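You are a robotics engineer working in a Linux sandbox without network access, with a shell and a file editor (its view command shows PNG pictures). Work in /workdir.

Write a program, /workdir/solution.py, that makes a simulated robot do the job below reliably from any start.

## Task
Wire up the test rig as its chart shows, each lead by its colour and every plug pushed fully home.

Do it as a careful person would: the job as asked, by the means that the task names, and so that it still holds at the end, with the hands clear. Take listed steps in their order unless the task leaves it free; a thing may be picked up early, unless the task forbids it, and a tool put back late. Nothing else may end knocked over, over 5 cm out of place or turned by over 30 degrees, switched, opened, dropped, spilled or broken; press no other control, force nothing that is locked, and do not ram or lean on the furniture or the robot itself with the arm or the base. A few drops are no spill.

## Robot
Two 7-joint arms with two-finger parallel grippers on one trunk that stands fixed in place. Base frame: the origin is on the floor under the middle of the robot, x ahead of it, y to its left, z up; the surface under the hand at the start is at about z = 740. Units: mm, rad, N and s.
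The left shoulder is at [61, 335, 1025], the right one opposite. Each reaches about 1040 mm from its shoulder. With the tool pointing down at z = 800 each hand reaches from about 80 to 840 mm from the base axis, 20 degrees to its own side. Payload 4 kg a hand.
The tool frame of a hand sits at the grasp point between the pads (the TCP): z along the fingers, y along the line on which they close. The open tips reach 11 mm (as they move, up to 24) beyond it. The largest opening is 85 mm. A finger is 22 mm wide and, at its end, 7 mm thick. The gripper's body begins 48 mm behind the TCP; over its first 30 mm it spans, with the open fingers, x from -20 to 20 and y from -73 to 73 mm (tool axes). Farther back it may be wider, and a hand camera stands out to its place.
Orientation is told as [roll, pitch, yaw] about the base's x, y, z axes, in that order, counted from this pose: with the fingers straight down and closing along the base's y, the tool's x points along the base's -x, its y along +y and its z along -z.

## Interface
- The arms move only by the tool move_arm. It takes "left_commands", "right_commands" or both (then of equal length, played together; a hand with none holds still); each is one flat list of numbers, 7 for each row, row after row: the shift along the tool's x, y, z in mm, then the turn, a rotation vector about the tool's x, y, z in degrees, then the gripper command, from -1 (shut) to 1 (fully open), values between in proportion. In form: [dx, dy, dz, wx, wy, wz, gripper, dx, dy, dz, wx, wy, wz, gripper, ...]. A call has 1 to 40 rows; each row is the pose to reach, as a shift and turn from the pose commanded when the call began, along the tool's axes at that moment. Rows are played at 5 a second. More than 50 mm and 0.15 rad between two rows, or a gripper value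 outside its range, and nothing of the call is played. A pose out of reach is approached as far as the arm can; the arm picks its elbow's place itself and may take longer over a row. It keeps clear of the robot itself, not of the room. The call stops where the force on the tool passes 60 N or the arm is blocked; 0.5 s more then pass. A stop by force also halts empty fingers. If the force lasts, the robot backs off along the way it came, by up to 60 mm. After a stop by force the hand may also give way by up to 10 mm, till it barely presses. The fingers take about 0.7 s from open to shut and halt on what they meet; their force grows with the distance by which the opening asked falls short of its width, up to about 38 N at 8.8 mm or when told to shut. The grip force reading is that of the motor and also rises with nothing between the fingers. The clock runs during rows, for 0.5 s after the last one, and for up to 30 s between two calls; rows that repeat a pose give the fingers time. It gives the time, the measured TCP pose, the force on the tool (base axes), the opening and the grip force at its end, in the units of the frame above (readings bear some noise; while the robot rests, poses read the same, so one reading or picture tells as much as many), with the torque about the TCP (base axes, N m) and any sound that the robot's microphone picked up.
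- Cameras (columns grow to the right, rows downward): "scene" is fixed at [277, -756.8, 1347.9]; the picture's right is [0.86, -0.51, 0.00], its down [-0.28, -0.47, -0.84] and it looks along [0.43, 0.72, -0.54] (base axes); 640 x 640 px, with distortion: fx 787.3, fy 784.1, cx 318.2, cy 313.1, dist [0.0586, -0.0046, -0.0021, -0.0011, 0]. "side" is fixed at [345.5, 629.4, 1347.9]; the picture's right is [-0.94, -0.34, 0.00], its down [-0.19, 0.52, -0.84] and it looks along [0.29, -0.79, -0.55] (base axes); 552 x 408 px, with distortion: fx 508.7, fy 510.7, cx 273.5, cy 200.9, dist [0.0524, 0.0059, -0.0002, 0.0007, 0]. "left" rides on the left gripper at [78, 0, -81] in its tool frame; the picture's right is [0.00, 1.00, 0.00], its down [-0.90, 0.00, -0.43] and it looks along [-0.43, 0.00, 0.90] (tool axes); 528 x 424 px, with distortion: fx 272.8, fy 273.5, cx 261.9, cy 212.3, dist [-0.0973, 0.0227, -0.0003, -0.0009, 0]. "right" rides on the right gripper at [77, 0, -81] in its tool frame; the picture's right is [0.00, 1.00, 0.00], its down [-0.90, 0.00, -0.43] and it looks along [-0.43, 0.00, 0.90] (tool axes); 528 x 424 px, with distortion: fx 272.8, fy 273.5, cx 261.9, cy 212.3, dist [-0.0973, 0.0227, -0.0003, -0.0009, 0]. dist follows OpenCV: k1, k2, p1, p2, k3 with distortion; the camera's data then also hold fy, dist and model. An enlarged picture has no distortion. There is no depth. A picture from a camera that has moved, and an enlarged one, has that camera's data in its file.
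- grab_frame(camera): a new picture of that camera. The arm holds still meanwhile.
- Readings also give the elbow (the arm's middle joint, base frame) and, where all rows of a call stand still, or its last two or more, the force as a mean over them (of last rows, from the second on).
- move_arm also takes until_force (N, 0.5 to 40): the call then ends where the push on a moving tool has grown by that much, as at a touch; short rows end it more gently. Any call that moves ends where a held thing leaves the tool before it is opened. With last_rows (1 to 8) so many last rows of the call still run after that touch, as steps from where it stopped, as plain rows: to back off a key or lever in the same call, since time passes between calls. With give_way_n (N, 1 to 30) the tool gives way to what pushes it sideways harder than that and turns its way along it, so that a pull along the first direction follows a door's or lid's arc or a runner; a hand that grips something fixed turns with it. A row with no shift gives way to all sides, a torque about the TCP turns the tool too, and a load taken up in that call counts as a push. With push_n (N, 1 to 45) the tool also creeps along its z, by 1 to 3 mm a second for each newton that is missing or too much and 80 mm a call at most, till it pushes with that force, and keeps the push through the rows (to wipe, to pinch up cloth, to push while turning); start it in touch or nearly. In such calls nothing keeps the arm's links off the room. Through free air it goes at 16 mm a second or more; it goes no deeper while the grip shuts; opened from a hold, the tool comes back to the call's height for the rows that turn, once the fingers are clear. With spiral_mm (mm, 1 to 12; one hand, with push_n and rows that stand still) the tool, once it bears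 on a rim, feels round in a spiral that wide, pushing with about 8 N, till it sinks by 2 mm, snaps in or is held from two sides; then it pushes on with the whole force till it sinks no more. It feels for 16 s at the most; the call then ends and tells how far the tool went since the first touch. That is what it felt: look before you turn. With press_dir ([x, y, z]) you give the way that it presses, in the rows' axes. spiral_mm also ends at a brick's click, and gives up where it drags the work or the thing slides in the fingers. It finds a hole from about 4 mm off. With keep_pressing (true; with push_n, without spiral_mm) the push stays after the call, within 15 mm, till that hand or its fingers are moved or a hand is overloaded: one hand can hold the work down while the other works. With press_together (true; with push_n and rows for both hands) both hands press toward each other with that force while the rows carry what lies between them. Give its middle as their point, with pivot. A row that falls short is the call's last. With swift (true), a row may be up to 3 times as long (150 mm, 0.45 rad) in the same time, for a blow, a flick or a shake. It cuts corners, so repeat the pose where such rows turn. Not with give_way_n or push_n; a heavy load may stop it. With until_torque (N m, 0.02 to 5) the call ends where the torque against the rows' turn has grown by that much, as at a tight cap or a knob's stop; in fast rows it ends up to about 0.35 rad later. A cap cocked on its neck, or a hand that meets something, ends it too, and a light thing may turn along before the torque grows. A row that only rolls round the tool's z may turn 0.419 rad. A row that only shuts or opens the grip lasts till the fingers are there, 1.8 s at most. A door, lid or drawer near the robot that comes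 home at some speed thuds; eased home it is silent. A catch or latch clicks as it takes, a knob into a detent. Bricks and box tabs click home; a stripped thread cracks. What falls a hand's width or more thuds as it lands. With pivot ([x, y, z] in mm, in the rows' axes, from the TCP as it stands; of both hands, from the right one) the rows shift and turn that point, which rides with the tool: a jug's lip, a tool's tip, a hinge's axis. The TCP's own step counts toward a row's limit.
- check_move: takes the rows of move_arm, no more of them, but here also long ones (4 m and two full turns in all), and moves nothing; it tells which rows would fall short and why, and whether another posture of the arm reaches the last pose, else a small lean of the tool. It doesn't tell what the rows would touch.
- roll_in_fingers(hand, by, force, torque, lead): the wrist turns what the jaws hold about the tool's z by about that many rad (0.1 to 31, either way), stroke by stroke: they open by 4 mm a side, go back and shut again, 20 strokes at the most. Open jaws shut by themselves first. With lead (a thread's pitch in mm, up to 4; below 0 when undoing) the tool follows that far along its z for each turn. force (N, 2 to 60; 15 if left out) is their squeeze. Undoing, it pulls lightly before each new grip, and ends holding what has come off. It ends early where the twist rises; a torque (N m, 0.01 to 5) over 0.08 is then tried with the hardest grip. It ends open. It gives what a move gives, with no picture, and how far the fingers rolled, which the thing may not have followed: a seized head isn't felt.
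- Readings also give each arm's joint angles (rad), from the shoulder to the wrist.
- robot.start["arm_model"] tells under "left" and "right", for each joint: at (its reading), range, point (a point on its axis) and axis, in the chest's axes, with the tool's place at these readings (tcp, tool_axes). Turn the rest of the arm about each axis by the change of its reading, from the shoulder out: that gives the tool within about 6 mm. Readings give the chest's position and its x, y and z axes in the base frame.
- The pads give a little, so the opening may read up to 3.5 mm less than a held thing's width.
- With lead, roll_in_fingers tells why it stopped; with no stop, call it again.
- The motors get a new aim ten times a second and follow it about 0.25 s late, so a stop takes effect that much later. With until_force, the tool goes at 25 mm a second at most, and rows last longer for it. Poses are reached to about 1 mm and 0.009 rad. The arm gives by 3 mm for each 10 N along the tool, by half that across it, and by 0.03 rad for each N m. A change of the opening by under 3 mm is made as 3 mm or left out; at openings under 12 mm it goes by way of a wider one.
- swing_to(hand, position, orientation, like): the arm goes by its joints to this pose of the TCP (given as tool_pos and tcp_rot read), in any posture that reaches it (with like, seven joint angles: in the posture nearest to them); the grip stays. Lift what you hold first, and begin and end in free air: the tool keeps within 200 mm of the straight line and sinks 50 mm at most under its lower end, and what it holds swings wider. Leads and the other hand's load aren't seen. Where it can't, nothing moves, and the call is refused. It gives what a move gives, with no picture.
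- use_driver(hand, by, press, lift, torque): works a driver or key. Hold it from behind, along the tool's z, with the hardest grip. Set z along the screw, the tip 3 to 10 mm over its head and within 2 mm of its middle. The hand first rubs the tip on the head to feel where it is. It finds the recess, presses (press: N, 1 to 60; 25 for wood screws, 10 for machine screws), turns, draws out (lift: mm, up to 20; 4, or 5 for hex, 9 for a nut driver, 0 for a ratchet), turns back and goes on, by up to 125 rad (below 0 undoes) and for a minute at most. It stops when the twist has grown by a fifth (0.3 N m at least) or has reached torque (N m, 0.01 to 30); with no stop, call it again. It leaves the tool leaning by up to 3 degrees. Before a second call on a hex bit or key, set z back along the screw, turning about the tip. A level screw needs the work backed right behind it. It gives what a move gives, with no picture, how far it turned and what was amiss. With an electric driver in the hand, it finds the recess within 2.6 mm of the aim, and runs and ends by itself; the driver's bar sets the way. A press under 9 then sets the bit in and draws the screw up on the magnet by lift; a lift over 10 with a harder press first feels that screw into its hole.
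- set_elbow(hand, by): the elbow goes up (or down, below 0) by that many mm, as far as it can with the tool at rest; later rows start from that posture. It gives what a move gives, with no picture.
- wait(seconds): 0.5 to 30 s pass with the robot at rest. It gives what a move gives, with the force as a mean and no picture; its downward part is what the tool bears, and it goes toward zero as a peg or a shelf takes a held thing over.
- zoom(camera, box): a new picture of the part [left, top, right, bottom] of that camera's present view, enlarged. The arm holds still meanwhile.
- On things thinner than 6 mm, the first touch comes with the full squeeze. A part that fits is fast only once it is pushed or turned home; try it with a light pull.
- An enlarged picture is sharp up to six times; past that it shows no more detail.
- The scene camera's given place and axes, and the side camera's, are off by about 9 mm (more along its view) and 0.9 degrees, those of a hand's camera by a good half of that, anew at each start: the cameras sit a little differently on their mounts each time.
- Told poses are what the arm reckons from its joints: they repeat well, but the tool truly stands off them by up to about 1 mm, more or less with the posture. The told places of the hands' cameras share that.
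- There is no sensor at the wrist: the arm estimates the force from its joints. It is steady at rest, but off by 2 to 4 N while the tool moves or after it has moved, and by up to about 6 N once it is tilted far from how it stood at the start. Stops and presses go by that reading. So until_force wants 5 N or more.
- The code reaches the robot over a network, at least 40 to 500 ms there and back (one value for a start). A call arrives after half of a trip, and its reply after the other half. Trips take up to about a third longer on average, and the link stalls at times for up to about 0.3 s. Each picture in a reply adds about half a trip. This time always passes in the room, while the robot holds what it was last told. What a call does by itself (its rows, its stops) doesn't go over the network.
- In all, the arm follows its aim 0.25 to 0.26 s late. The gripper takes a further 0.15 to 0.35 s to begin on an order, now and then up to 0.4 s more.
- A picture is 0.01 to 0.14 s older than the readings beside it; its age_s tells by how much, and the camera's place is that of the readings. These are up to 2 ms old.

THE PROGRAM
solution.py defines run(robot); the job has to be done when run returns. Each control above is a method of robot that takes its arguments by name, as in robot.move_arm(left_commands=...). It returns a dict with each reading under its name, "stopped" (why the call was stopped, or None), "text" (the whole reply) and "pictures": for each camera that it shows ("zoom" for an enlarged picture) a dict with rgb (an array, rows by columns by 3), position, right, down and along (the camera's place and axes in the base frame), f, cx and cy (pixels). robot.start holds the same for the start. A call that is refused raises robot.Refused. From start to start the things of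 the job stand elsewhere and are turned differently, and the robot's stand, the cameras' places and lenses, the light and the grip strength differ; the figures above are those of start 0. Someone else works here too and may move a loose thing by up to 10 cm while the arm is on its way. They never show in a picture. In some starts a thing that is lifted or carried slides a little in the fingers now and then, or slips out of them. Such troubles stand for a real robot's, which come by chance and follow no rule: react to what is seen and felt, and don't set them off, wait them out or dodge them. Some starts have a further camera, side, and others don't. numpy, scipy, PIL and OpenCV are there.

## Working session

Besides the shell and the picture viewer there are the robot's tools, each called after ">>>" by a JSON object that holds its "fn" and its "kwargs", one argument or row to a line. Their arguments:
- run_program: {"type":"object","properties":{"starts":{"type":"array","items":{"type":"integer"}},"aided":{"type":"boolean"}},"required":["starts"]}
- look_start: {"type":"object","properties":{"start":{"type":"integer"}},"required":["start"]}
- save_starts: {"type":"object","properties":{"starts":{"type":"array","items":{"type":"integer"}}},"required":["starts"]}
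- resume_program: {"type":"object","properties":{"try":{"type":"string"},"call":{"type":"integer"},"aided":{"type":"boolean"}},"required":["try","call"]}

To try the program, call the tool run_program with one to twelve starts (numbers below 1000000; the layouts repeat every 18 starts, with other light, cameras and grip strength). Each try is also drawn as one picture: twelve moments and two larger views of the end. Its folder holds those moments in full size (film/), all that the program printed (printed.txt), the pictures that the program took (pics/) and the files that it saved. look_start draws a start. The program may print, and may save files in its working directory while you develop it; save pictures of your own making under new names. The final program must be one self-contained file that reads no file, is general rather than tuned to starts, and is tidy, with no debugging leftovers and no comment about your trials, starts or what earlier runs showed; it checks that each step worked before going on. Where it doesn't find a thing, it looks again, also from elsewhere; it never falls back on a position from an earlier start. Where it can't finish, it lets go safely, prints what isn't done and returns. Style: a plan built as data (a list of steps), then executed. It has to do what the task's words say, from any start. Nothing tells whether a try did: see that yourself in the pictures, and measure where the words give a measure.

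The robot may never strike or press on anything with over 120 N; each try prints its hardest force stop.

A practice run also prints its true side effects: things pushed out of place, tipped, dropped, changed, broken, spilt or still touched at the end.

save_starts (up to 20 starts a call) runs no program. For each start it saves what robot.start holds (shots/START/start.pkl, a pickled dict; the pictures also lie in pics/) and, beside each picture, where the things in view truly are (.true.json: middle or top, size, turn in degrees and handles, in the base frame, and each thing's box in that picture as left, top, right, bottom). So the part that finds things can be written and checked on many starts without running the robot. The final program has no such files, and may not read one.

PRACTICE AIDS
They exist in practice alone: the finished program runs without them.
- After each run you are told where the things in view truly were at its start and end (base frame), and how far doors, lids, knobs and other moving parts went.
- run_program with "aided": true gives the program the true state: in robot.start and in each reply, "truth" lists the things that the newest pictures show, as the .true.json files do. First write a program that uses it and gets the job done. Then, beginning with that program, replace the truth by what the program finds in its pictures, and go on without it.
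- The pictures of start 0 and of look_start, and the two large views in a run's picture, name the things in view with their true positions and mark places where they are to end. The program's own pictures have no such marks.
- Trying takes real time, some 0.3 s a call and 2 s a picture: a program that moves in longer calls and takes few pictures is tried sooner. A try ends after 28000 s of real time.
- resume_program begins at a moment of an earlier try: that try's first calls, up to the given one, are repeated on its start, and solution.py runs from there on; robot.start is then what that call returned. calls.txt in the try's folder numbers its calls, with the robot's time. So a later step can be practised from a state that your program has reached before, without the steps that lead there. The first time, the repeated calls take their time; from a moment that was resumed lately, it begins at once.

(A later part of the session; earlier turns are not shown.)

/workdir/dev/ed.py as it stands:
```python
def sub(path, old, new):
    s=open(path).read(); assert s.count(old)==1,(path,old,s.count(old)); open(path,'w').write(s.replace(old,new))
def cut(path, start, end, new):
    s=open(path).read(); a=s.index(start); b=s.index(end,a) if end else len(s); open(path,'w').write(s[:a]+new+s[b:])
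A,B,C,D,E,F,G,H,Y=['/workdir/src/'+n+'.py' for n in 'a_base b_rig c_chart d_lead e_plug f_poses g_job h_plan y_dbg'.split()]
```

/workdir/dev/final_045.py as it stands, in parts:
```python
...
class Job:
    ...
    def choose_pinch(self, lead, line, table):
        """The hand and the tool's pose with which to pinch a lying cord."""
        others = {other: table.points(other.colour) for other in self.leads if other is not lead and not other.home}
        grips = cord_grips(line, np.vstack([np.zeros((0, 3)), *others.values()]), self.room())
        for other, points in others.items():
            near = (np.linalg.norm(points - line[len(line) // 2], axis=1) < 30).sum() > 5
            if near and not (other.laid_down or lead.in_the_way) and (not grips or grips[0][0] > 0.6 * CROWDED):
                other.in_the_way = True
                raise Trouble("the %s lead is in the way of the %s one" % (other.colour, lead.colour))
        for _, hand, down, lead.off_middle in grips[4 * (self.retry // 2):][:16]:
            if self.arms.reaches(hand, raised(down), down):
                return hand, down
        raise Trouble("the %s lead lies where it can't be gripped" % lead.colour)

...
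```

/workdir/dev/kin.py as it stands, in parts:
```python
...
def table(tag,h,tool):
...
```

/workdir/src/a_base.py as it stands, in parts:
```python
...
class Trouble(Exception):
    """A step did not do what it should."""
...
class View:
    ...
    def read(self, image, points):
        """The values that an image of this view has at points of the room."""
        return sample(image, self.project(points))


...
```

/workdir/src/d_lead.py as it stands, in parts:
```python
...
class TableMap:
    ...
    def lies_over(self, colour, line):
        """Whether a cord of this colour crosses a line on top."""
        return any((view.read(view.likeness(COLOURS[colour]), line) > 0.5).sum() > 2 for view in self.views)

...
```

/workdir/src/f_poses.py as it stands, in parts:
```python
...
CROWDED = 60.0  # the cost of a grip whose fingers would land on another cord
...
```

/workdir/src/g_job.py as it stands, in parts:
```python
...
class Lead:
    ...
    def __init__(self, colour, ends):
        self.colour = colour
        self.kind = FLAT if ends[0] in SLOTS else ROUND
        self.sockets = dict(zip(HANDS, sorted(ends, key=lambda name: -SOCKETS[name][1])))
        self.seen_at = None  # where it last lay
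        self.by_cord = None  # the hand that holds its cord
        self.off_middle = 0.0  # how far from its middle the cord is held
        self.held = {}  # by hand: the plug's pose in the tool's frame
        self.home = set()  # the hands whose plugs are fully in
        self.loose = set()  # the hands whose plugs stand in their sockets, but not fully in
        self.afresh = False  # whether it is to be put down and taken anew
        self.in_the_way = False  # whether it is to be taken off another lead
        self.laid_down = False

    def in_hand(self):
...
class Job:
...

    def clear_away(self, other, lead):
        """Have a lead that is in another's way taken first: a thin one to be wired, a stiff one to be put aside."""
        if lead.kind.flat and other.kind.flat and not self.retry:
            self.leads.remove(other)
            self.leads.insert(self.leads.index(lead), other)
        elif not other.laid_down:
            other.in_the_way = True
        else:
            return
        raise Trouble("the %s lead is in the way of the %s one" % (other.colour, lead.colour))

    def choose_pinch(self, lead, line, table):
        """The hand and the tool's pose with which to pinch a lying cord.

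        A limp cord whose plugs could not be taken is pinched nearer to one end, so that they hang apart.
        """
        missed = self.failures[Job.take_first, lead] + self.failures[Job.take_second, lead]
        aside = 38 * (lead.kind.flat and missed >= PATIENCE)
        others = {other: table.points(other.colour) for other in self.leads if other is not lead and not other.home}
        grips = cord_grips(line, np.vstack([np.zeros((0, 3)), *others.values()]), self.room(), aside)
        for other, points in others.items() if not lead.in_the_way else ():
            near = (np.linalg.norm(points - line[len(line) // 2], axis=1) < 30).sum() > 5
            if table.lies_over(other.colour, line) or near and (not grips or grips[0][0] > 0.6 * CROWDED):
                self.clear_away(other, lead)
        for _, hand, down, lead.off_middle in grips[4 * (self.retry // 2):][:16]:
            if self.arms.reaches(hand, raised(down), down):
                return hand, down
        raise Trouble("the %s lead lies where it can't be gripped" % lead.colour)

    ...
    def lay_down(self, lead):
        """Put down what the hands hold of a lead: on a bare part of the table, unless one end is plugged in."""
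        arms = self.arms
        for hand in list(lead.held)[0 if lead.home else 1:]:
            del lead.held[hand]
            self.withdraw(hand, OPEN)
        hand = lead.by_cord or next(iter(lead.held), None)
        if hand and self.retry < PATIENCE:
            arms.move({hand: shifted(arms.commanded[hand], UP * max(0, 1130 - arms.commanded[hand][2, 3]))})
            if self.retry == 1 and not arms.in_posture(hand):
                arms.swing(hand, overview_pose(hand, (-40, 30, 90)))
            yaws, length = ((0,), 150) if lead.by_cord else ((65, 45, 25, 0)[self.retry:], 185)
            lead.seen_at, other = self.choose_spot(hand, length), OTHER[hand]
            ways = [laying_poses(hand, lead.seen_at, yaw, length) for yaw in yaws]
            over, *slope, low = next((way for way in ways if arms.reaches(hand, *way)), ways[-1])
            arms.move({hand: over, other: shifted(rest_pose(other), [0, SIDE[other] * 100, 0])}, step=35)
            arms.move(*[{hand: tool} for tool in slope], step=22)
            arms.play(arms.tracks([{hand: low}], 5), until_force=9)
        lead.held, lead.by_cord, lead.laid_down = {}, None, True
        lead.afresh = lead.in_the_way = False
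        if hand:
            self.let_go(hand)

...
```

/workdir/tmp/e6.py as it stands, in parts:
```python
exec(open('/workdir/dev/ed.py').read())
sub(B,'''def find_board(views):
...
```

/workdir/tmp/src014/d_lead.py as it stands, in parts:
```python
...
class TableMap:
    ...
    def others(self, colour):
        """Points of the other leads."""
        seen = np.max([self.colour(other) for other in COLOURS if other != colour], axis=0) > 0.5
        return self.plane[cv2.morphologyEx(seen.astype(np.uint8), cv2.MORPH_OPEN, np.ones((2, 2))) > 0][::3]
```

View /workdir/tmp/m.png

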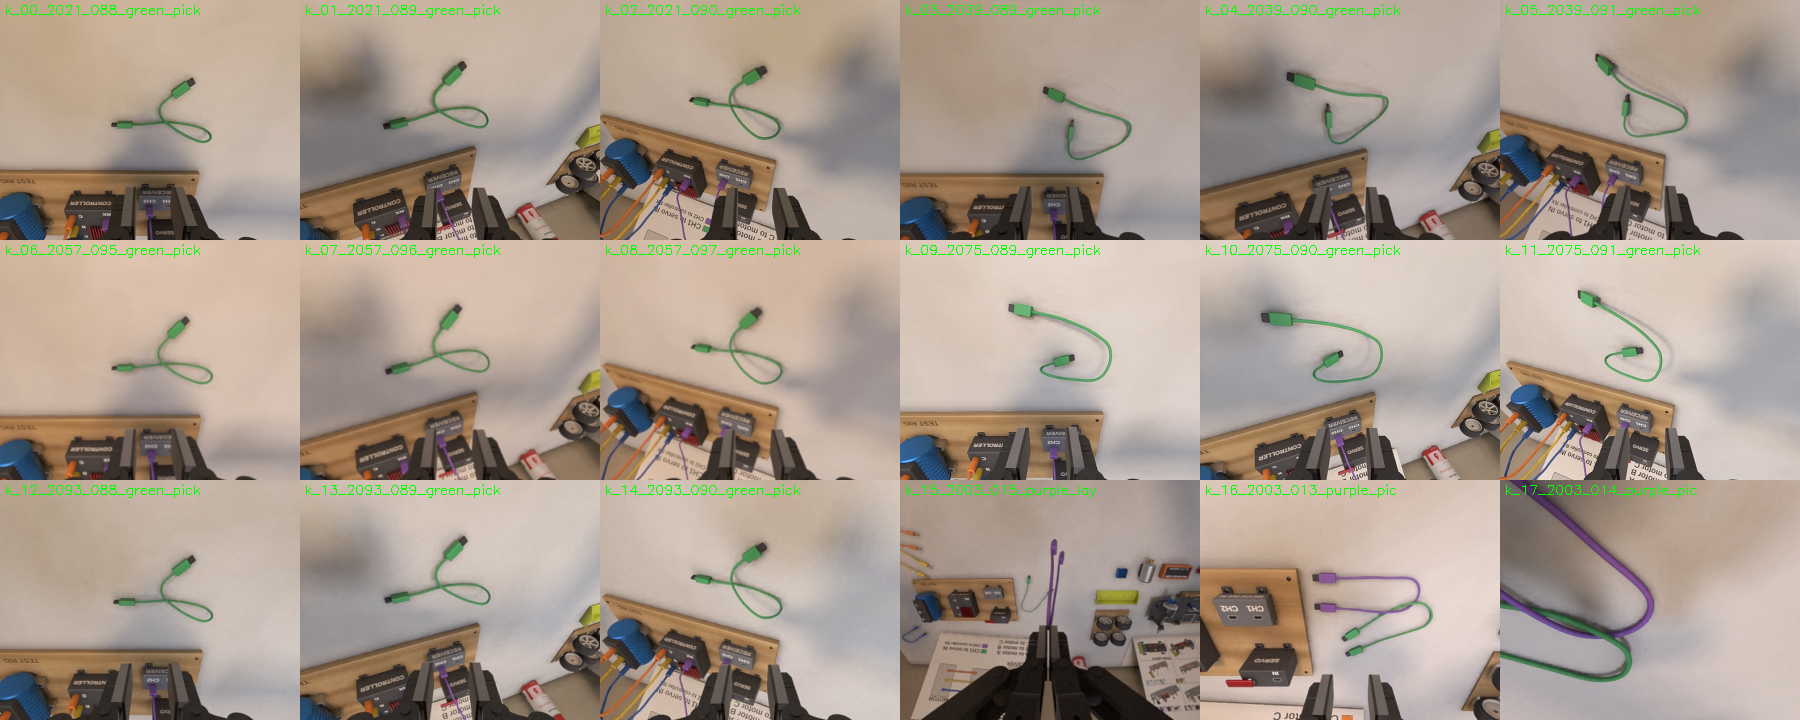

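```bash
cd /workdir; cat > /tmp/e.py <<'EOF'
exec(open('/workdir/dev/ed.py').read())
cut(G,'''    def clear_away(self, other, lead):''','''    def choose_pinch''','''    def clear_away(self, other, lead):
        """Have a lead that is in another's way taken first: a thin one to be wired, a stiff one to be put aside."""
        if lead.kind.flat and other.kind.flat:
            self.leads.remove(other)
            self.leads.insert(self.leads.index(lead), other)
            lead.made_way = other.made_way = True
        else:
            other.in_the_way = True
        raise Trouble("the %s lead is in the way of the %s one" % (other.colour, lead.colour))

''')
cut(G,'''        for other, points in others.items() if not''','''        for _, hand, down, lead.off_middle''','''        for other, points in others.items():
            near = (np.linalg.norm(points - line[len(line) // 2], axis=1) < 30).sum() > 5
            crowded = near and (not grips or grips[0][0] > 0.6 * CROWDED)
            on_top = lead.kind.flat and other.kind.flat and table.lies_over(other.colour, line)
            if (crowded or on_top) and not (other.made_way or lead.in_the_way):
                self.clear_away(other, lead)
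''')
sub(G,"        self.laid_down = False\n","        self.made_way = False  # whether it has been laid elsewhere or has changed turns\n")
sub(G,"lead.laid_down = {}, None, True","lead.made_way = {}, None, True")
EOF
python3 /tmp/e.py; grep -n laid_down src/*.py; awk '/^\[5[3-9][0-9] s/{f=1} f' runs/048_start2093/log.txt | grep -v margins | cut -c1-210 | head -120
```

```text
[538 s c357 p87] pick_up green [] w 18.1 18.1
    line 293 z [748. 748. 764. 744. 744. 768. 782. 770. 747. 745.] grips [(87, 'l', 72, 21), (92, 'l', 72, 21), (94, 'l', 76, 27)]
    cord shift [-1.5  0.5  0. ] at [502.7  82.1 759.2]
      ! c367 ["stopped in row 10 (left hand): the force on the tool changed by as much as was asked; the commanded pose now lies on the row's line, as far along as the tool got"]
    grip left 0 -> 1.7 corner [504.1  93.9 740.9]
[566 s c371 p91] take_first green [] w 1.7 23.9
    elbow left 1394.1 -> 1323.8 [ 0.3 -0.1 -0.7] [ 0.2  0.8 -1.6  1.2  1.3  1.9  1.3]
    p92 plugs [(array([-11.7,  52.5,  37.6]), 'tilt', array([-2.5, -9.5, 56.2]), 'yaw 1', 'err', None)] true 
    choice  tool z [ 47.2  64.9 -59.6] yaw 46
    p93 plugs [(array([-1.5, -2.1, -0.2]), 'tilt', array([ 0.4, -7.9, 56.5]), 'yaw 10', 'err', None)] true 
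    choice  tool z [ 49.   61.1 -62.2] yaw 44
    grip right 0 -> 11.1 corner [ 510.3   26.4 1053.6]
    grip left 26.0 -> 25.6 corner [ 544.1    8.4 1144.7]
[587 s c381 p93] take_second green [] w 25.6 11.1
    p94 plugs [(array([19.4,  1.9, -6.3]), 'tilt', array([ 8.6, 31.7, 46.6]), 'yaw 102', 'err', None)] true 
    choice FACE -80 tool z [ 65.5   8.4 -75.1] yaw 0
    p95 plugs [(array([1.4, 7.5, 1.1]), 'tilt', array([ 30.7, -26.4,  40.2]), 'yaw 11', 'err', None)] true 
    choice  tool z [ 48.9  26.5 -83.1] yaw 1
    p96 plugs [(array([-2.5,  0.2,  0.9]), 'tilt', array([ 24.4, -30.8,  41.3]), 'yaw -1', 'err', None)] true 
    choice  tool z [ 40.2  30.4 -86.4] yaw -4
    p97 plugs [(array([ 1.5,  0.2, -0.9]), 'tilt', array([ 25.2, -27.8,  42.9]), 'yaw 2', 'err', None)] true 
    choice  tool z [ 44.8  27.1 -85.2] yaw -5
    grip left 0 -> 11.5 corner [589.1   2.  902. ]
[614 s c393 p97] measure_plugs green [] w 11.5 11.1
    DETOUR
    MOVE the hands can't get past each other measure_plugs 1534 [('left', array([-43.6,  71.6,  96.9]), 350, array([ 0.4,  0.9, -0.9,  1.2,  1.2,  1.4,  1.9])), ('right', array([ -9.4, -77.7, -84.1]), 386, arra
setback: the hands can't get past each other
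[614 s c393 p97] take_stock  [] w 11.5 11.1
[614 s c393 p97] measure_plugs green [] w 11.5 11.1
    DETOUR
    MOVE the hands can't get past each other measure_plugs 1534 [('left', array([-43.6,  71.6,  96.9]), 350, array([ 0.4,  0.9, -0.9,  1.2,  1.2,  1.4,  1.9])), ('right', array([ -9.4, -77.7, -84.1]), 386, arra
setback: the hands can't get past each other
[614 s c393 p97] take_stock  [] w 11.5 11.1
[614 s c393 p97] measure_plugs green [] w 11.5 11.1
    DETOUR
    MOVE the hands can't get past each other measure_plugs 1534 [('left', array([-43.6,  71.6,  96.9]), 350, array([ 0.4,  0.9, -0.9,  1.2,  1.2,  1.4,  1.9])), ('right', array([ -9.4, -77.7, -84.1]), 386, arra
setback: the hands can't get past each other
[614 s c393 p97] take_stock  [] w 11.5 11.1
[614 s c393 p97] lay_down green [] w 11.5 11.1
    grip left 26.0 -> 26.0 corner [589.1   2.  902. ]
    MOVE the hands would touch withdraw 1475 [('left', array([-109. ,   20.3,   31.2]), 517, array([ 0.4,  0.9, -0.9,  1.2,  1.2,  1.4,  1.9]))]
setback: the hands would touch
[616 s c394 p97] take_stock  [] w 26.0 11.1
[616 s c394 p97] lay_down green [] w 26.0 11.1
    elbow left 1277.9 -> 1192.1 [ 0.  -0.5  0.4] [ 0.3  1.2 -1.4  1.2  1.6  1.8  1.9]
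    grip right 26.0 -> 26.0 corner [ 476.7 -111.3  759.5]
[644 s c405 p99] pick_up green [] w 26.0 26.0
    line 270 z [756. 759. 759. 749. 744. 744. 744. 745. 748.] grips [(35, 'r', -83, 16), (36, 'r', -72, 22), (37, 'l', 74, 14)]
    cord shift [-1.  7.  0.] at [551.  -23.6 743.6]
      ! c415 ["stopped in row 10 (left hand): the force on the tool changed by as much as was asked; the commanded pose now lies on the row's line, as far along as the tool got"]
    grip left 0 -> 1.7 corner [552.3 -18.6 741.1]
[676 s c419 p103] take_first green [] w 1.7 22.9
    p104 plugs [(array([-2.3, 37.5, 38.4]), 'tilt', array([ 7.1, 39.8, 40.2]), 'yaw 24', 'err', None), (array([11.6, -4.8, 11.7]), 'tilt', array([ 11. , -11.9,  54.7]), 'yaw -17', 'err', None)] true 
    choice  tool z [ 67.5  37.1 -63.8] yaw 26
    p105 plugs [(array([-10.2,  -4.2,   3.5]), 'tilt', array([38.1,  1.8, 42.3]), 'yaw 34', 'err', None)] true 
    choice  tool z [ 14.7  46.4 -87.4] yaw 48
    elbow right 1357.2 -> 1275.0 [-0.3  0.  -0.2] [-0.3  0.9 -1.8  1.9  1.8  1.3  1.7]
    p106 plugs [(array([-1. ,  0.7,  0.1]), 'tilt', array([ 41.4, -14.7,  36.3]), 'yaw 17', 'err', None)] true 
    choice  tool z [  9.9  50.2 -85.9] yaw 56
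    p107 plugs [(array([-1.2,  0.2,  1.2]), 'tilt', array([ 36.9, -24.6,  35.9]), 'yaw 3', 'err', None)] true 
    choice  tool z [  8.6  49.4 -86.5] yaw 57
    grip right 0 -> 11.1 corner [ 560.5   -1.6 1031.5]
    grip left 26.0 -> 26.5 corner [ 543.    10.5 1143.7]
[703 s c433 p107] take_second green [] w 26.5 11.1
    elbow left 1358.0 -> 1246.9 [ 0.  -0.3 -0.1] [-0.1  1.  -1.6  2.1  1.9  1.5  1.3]
    p108 plugs [(array([-4. , -2.9, 29.4]), 'tilt', array([-14.8,  44.6,  32.3]), 'yaw 63', 'err', None)] true 
    choice FACE -80 tool z [  1.3 -40.2 -91.5] yaw -6
    MOVE the hands would touch take 1448 [('left', array([78.6, -0.6, -8.4]), 585, array([-0.1,  1. , -1.7,  2.1,  1.8,  1.6,  1.3]))]
setback: the hands would touch
[719 s c438 p108] take_stock  [] w 26.5 11.1
[719 s c438 p108] take_second green [] w 26.5 11.1
    p109 plugs [(array([-2.4, -5.9, 26.9]), 'tilt', array([12.7, 44.6, 33.1]), 'yaw 10', 'err', None)] true 
    choice  tool z [ 50.  -28.6 -81.7] yaw 12
    p110 plugs [(array([-3.6,  1.5,  0. ]), 'tilt', array([15.8, 40.2, 37.1]), 'yaw -2', 'err', None)] true 
    choice  tool z [ 59.  -31.5 -74.4] yaw 4
    p111 plugs [(array([ 0.6, -0.2, -0.1]), 'tilt', array([27.3, 38.8, 31.6]), 'yaw 4', 'err', None)] true 
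    choice  tool z [ 44.7 -26.9 -85.3] yaw 15
    p112 plugs [(array([-0.4, -0.1, -0.1]), 'tilt', array([16. , 40.9, 36.3]), 'yaw 1', 'err', None)] true 
    choice  tool z [ 56.4 -28.  -77.6] yaw 8
    p113 plugs [(array([0.1, 0.2, 0.1]), 'tilt', array([28.3, 38.7, 30.9]), 'yaw 6', 'err', None)] true 
    choice  tool z [ 42.5 -25.3 -86.9] yaw 17
    p114 plugs [(array([-0.1,  0.2, -0.1]), 'tilt', array([16.3, 40.6, 36.5]), 'yaw 4', 'err', None)] true 
    choice  tool z [ 55.6 -23.2 -79.8] yaw 12
    p115 plugs [(array([ 0.6, -0.1, -0.1]), 'tilt', array([27.9, 37.8, 32.2]), 'yaw 6', 'err', None)] true 
    choice  tool z [ 30.9 -24.5 -91.9] yaw 31
    MOVE the hands would touch take 1448 [('left', array([15.8,  0. ,  7.7]), 518, array([-0.1,  1.1, -1.8,  1.9,  1.7,  1.5,  1. ]))]
setback: the hands would touch
[742 s c453 p115] take_stock  [] w 26.5 11.1
[742 s c453 p115] take_second green [] w 26.5 11.1
    p116 plugs [(array([ 6.1, -8.2, 23.2]), 'tilt', array([22.2, 31.6, 41.9]), 'yaw 16', 'err', None)] true 
    choice  tool z [ 28.4 -53.2 -79.7] yaw -5
    p117 plugs [(array([-13.7,   1.7,   2.8]), 'tilt', array([33.2, 27.6, 37.2]), 'yaw -12', 'err', None)] true 
    choice  tool z [ 22.5 -47.7 -85. ] yaw 0
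    p118 plugs [(array([ 0. , -0.5,  0.8]), 'tilt', array([42.4, 25.4, 28.4]), 'yaw -14', 'err', None)] true 
    choice  tool z [  2.  -34.5 -93.8] yaw -2
    MOVE the hands would touch take 1448 [('left', array([  9.2, -11.3,   8.2]), 590, array([-0.3,  1.3, -1.9,  1.7,  1.4,  1.3,  1.7]))]
setback: the hands would touch
[756 s c460 p118] take_stock  [] w 26.5 11.1
[756 s c460 p118] lay_down green [] w 26.5 11.1
    grip right 26.0 -> 26.0 corner [ 478.8 -111.4  760. ]
[777 s c469 p120] pick_up green [] w 26.5 26.0
    line 222 z [769. 772. 766. 749. 743. 742. 745. 748.] grips [(3, 'r', -35, 41), (3, 'r', -47, 35), (8, 'r', -35, 41)]
    cord shift [-0.5 -1.5  0. ] at [444.1 -58.4 759.5]
    grip right 0 -> 2.1 corner [439.1 -69.4 756.7]
    elbow right 1381.0 -> 1284.9 [-0.2  0.  -0.9] [ 0.2  0.9 -1.6  1.4  1.4  2.   1.3]
[809 s c484 p124] take_first green [] w 23.5 2.1
    p125 plugs [(array([ -0.7, -10.4,  30.9]), 'tilt', array([-35.3, -28.7,  34.3]), 'yaw -1', 'err', None)] true 
    choice  tool z [ 92.1 -30.5 -24.2] yaw -20
    p126 plugs [(array([-3.5, -1.4,  2.4]), 'tilt', array([-16.1, -44.5,  31.7]), 'yaw 30', 'err', None)] true 
    choice FACE -29 tool z [ 56.1 -80.1 -21. ] yaw -58
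    elbow left 1331.0 -> 1272.1 [ 1.  -0.4 -0.5] [ 0.1  1.  -1.5  2.4  2.3  1.8  1.1]
    p127 plugs [(array([ 1.7,  1.1, -0.4]), 'tilt', array([ -5.4, -46.1,  33.1]), 'yaw 40', 'err', None)] true 
    choice  tool z [ 52.4 -81.5 -24.7] yaw -61
    grip left 0 -> 11.1 corner [ 542.2   -4.1 1048.9]
    grip right 26.0 -> 26.0 corner [ 541.6   -8.1 1171. ]
[838 s c497 p127] take_second green [] w 10.7 26.0
    p128 plugs [(array([-2.9, 20.5,  0.3]), 'tilt', array([ 8.8, 16.6, 53.8]), 'yaw -75', 'err', None)] true 
    choice FACE 55 tool z [ 88.  -20.  -43.1] yaw -6
    p129 plugs [(array([ -8. , -13.1,   9.5]), 'tilt', array([12.5, 52.7, 17.8]), 'yaw -18', 'err', None)] true 
    choice  tool z [ 79.1 -56.1 -24.4] yaw -18
```

```bash
cd /workdir && ls dev src && cat dev/build.sh && wc -l src/[a-x]_*.py
```

```text
dev:
build.sh
c1.py
c2.py
cal0.pkl
e1.py
e2.py
e3.py
e4.py
e5.py
e6.py
e7.py
ed.py
final_029.py
final_038.py
final_045.py
hullv.py
kin.py
lg.sh
load.py
mk.py
mont.py
mp.py
obs.pkl
s1.py
s2.py
st_pinch.py
t_board.py
t_col.py
t_dims.py
t_flip.py
t_fp.py
t_gap.py
t_geo.py
t_k2.py
t_k3.py
t_k4.py
t_k5.py
t_l3.py
t_lead.py
t_loop.py
t_many.py
t_over.py
t_p4.py
t_plug.py
t_plug2.py
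t_plug3.py
t_rig.py
t_rig2.py
t_rig3.py
t_rig4.py
t_rig5.py
t_rigpick.py
t_ring2.py
t_ring3.py
t_ring4.py
t_ring5.py
t_st.py
t_top.py
t_tw.py
t_x.py
xh.py
xlib.py

src:
a_base.py
b_rig.py
c_chart.py
d_lead.py
e_plug.py
f_poses.py
g_job.py
h_plan.py
y_dbg.py
y_fault.py
y_lay.py
y_move.py
y_off.py
y_swap.py
z_elbow.py
z_hull.py
z_mech.py
z_peek.py
z_peek2.py
z_pinch.py
z_pinch2.py
z_shed.py
z_survey.py
#!/bin/sh
cd /workdir/src; cat [a-x]_*.py "$@" > ../solution.py
  457 src/a_base.py
  127 src/b_rig.py
   61 src/c_chart.py
  177 src/d_lead.py
  196 src/e_plug.py
  154 src/f_poses.py
  605 src/g_job.py
   83 src/h_plan.py
 1860 total
```

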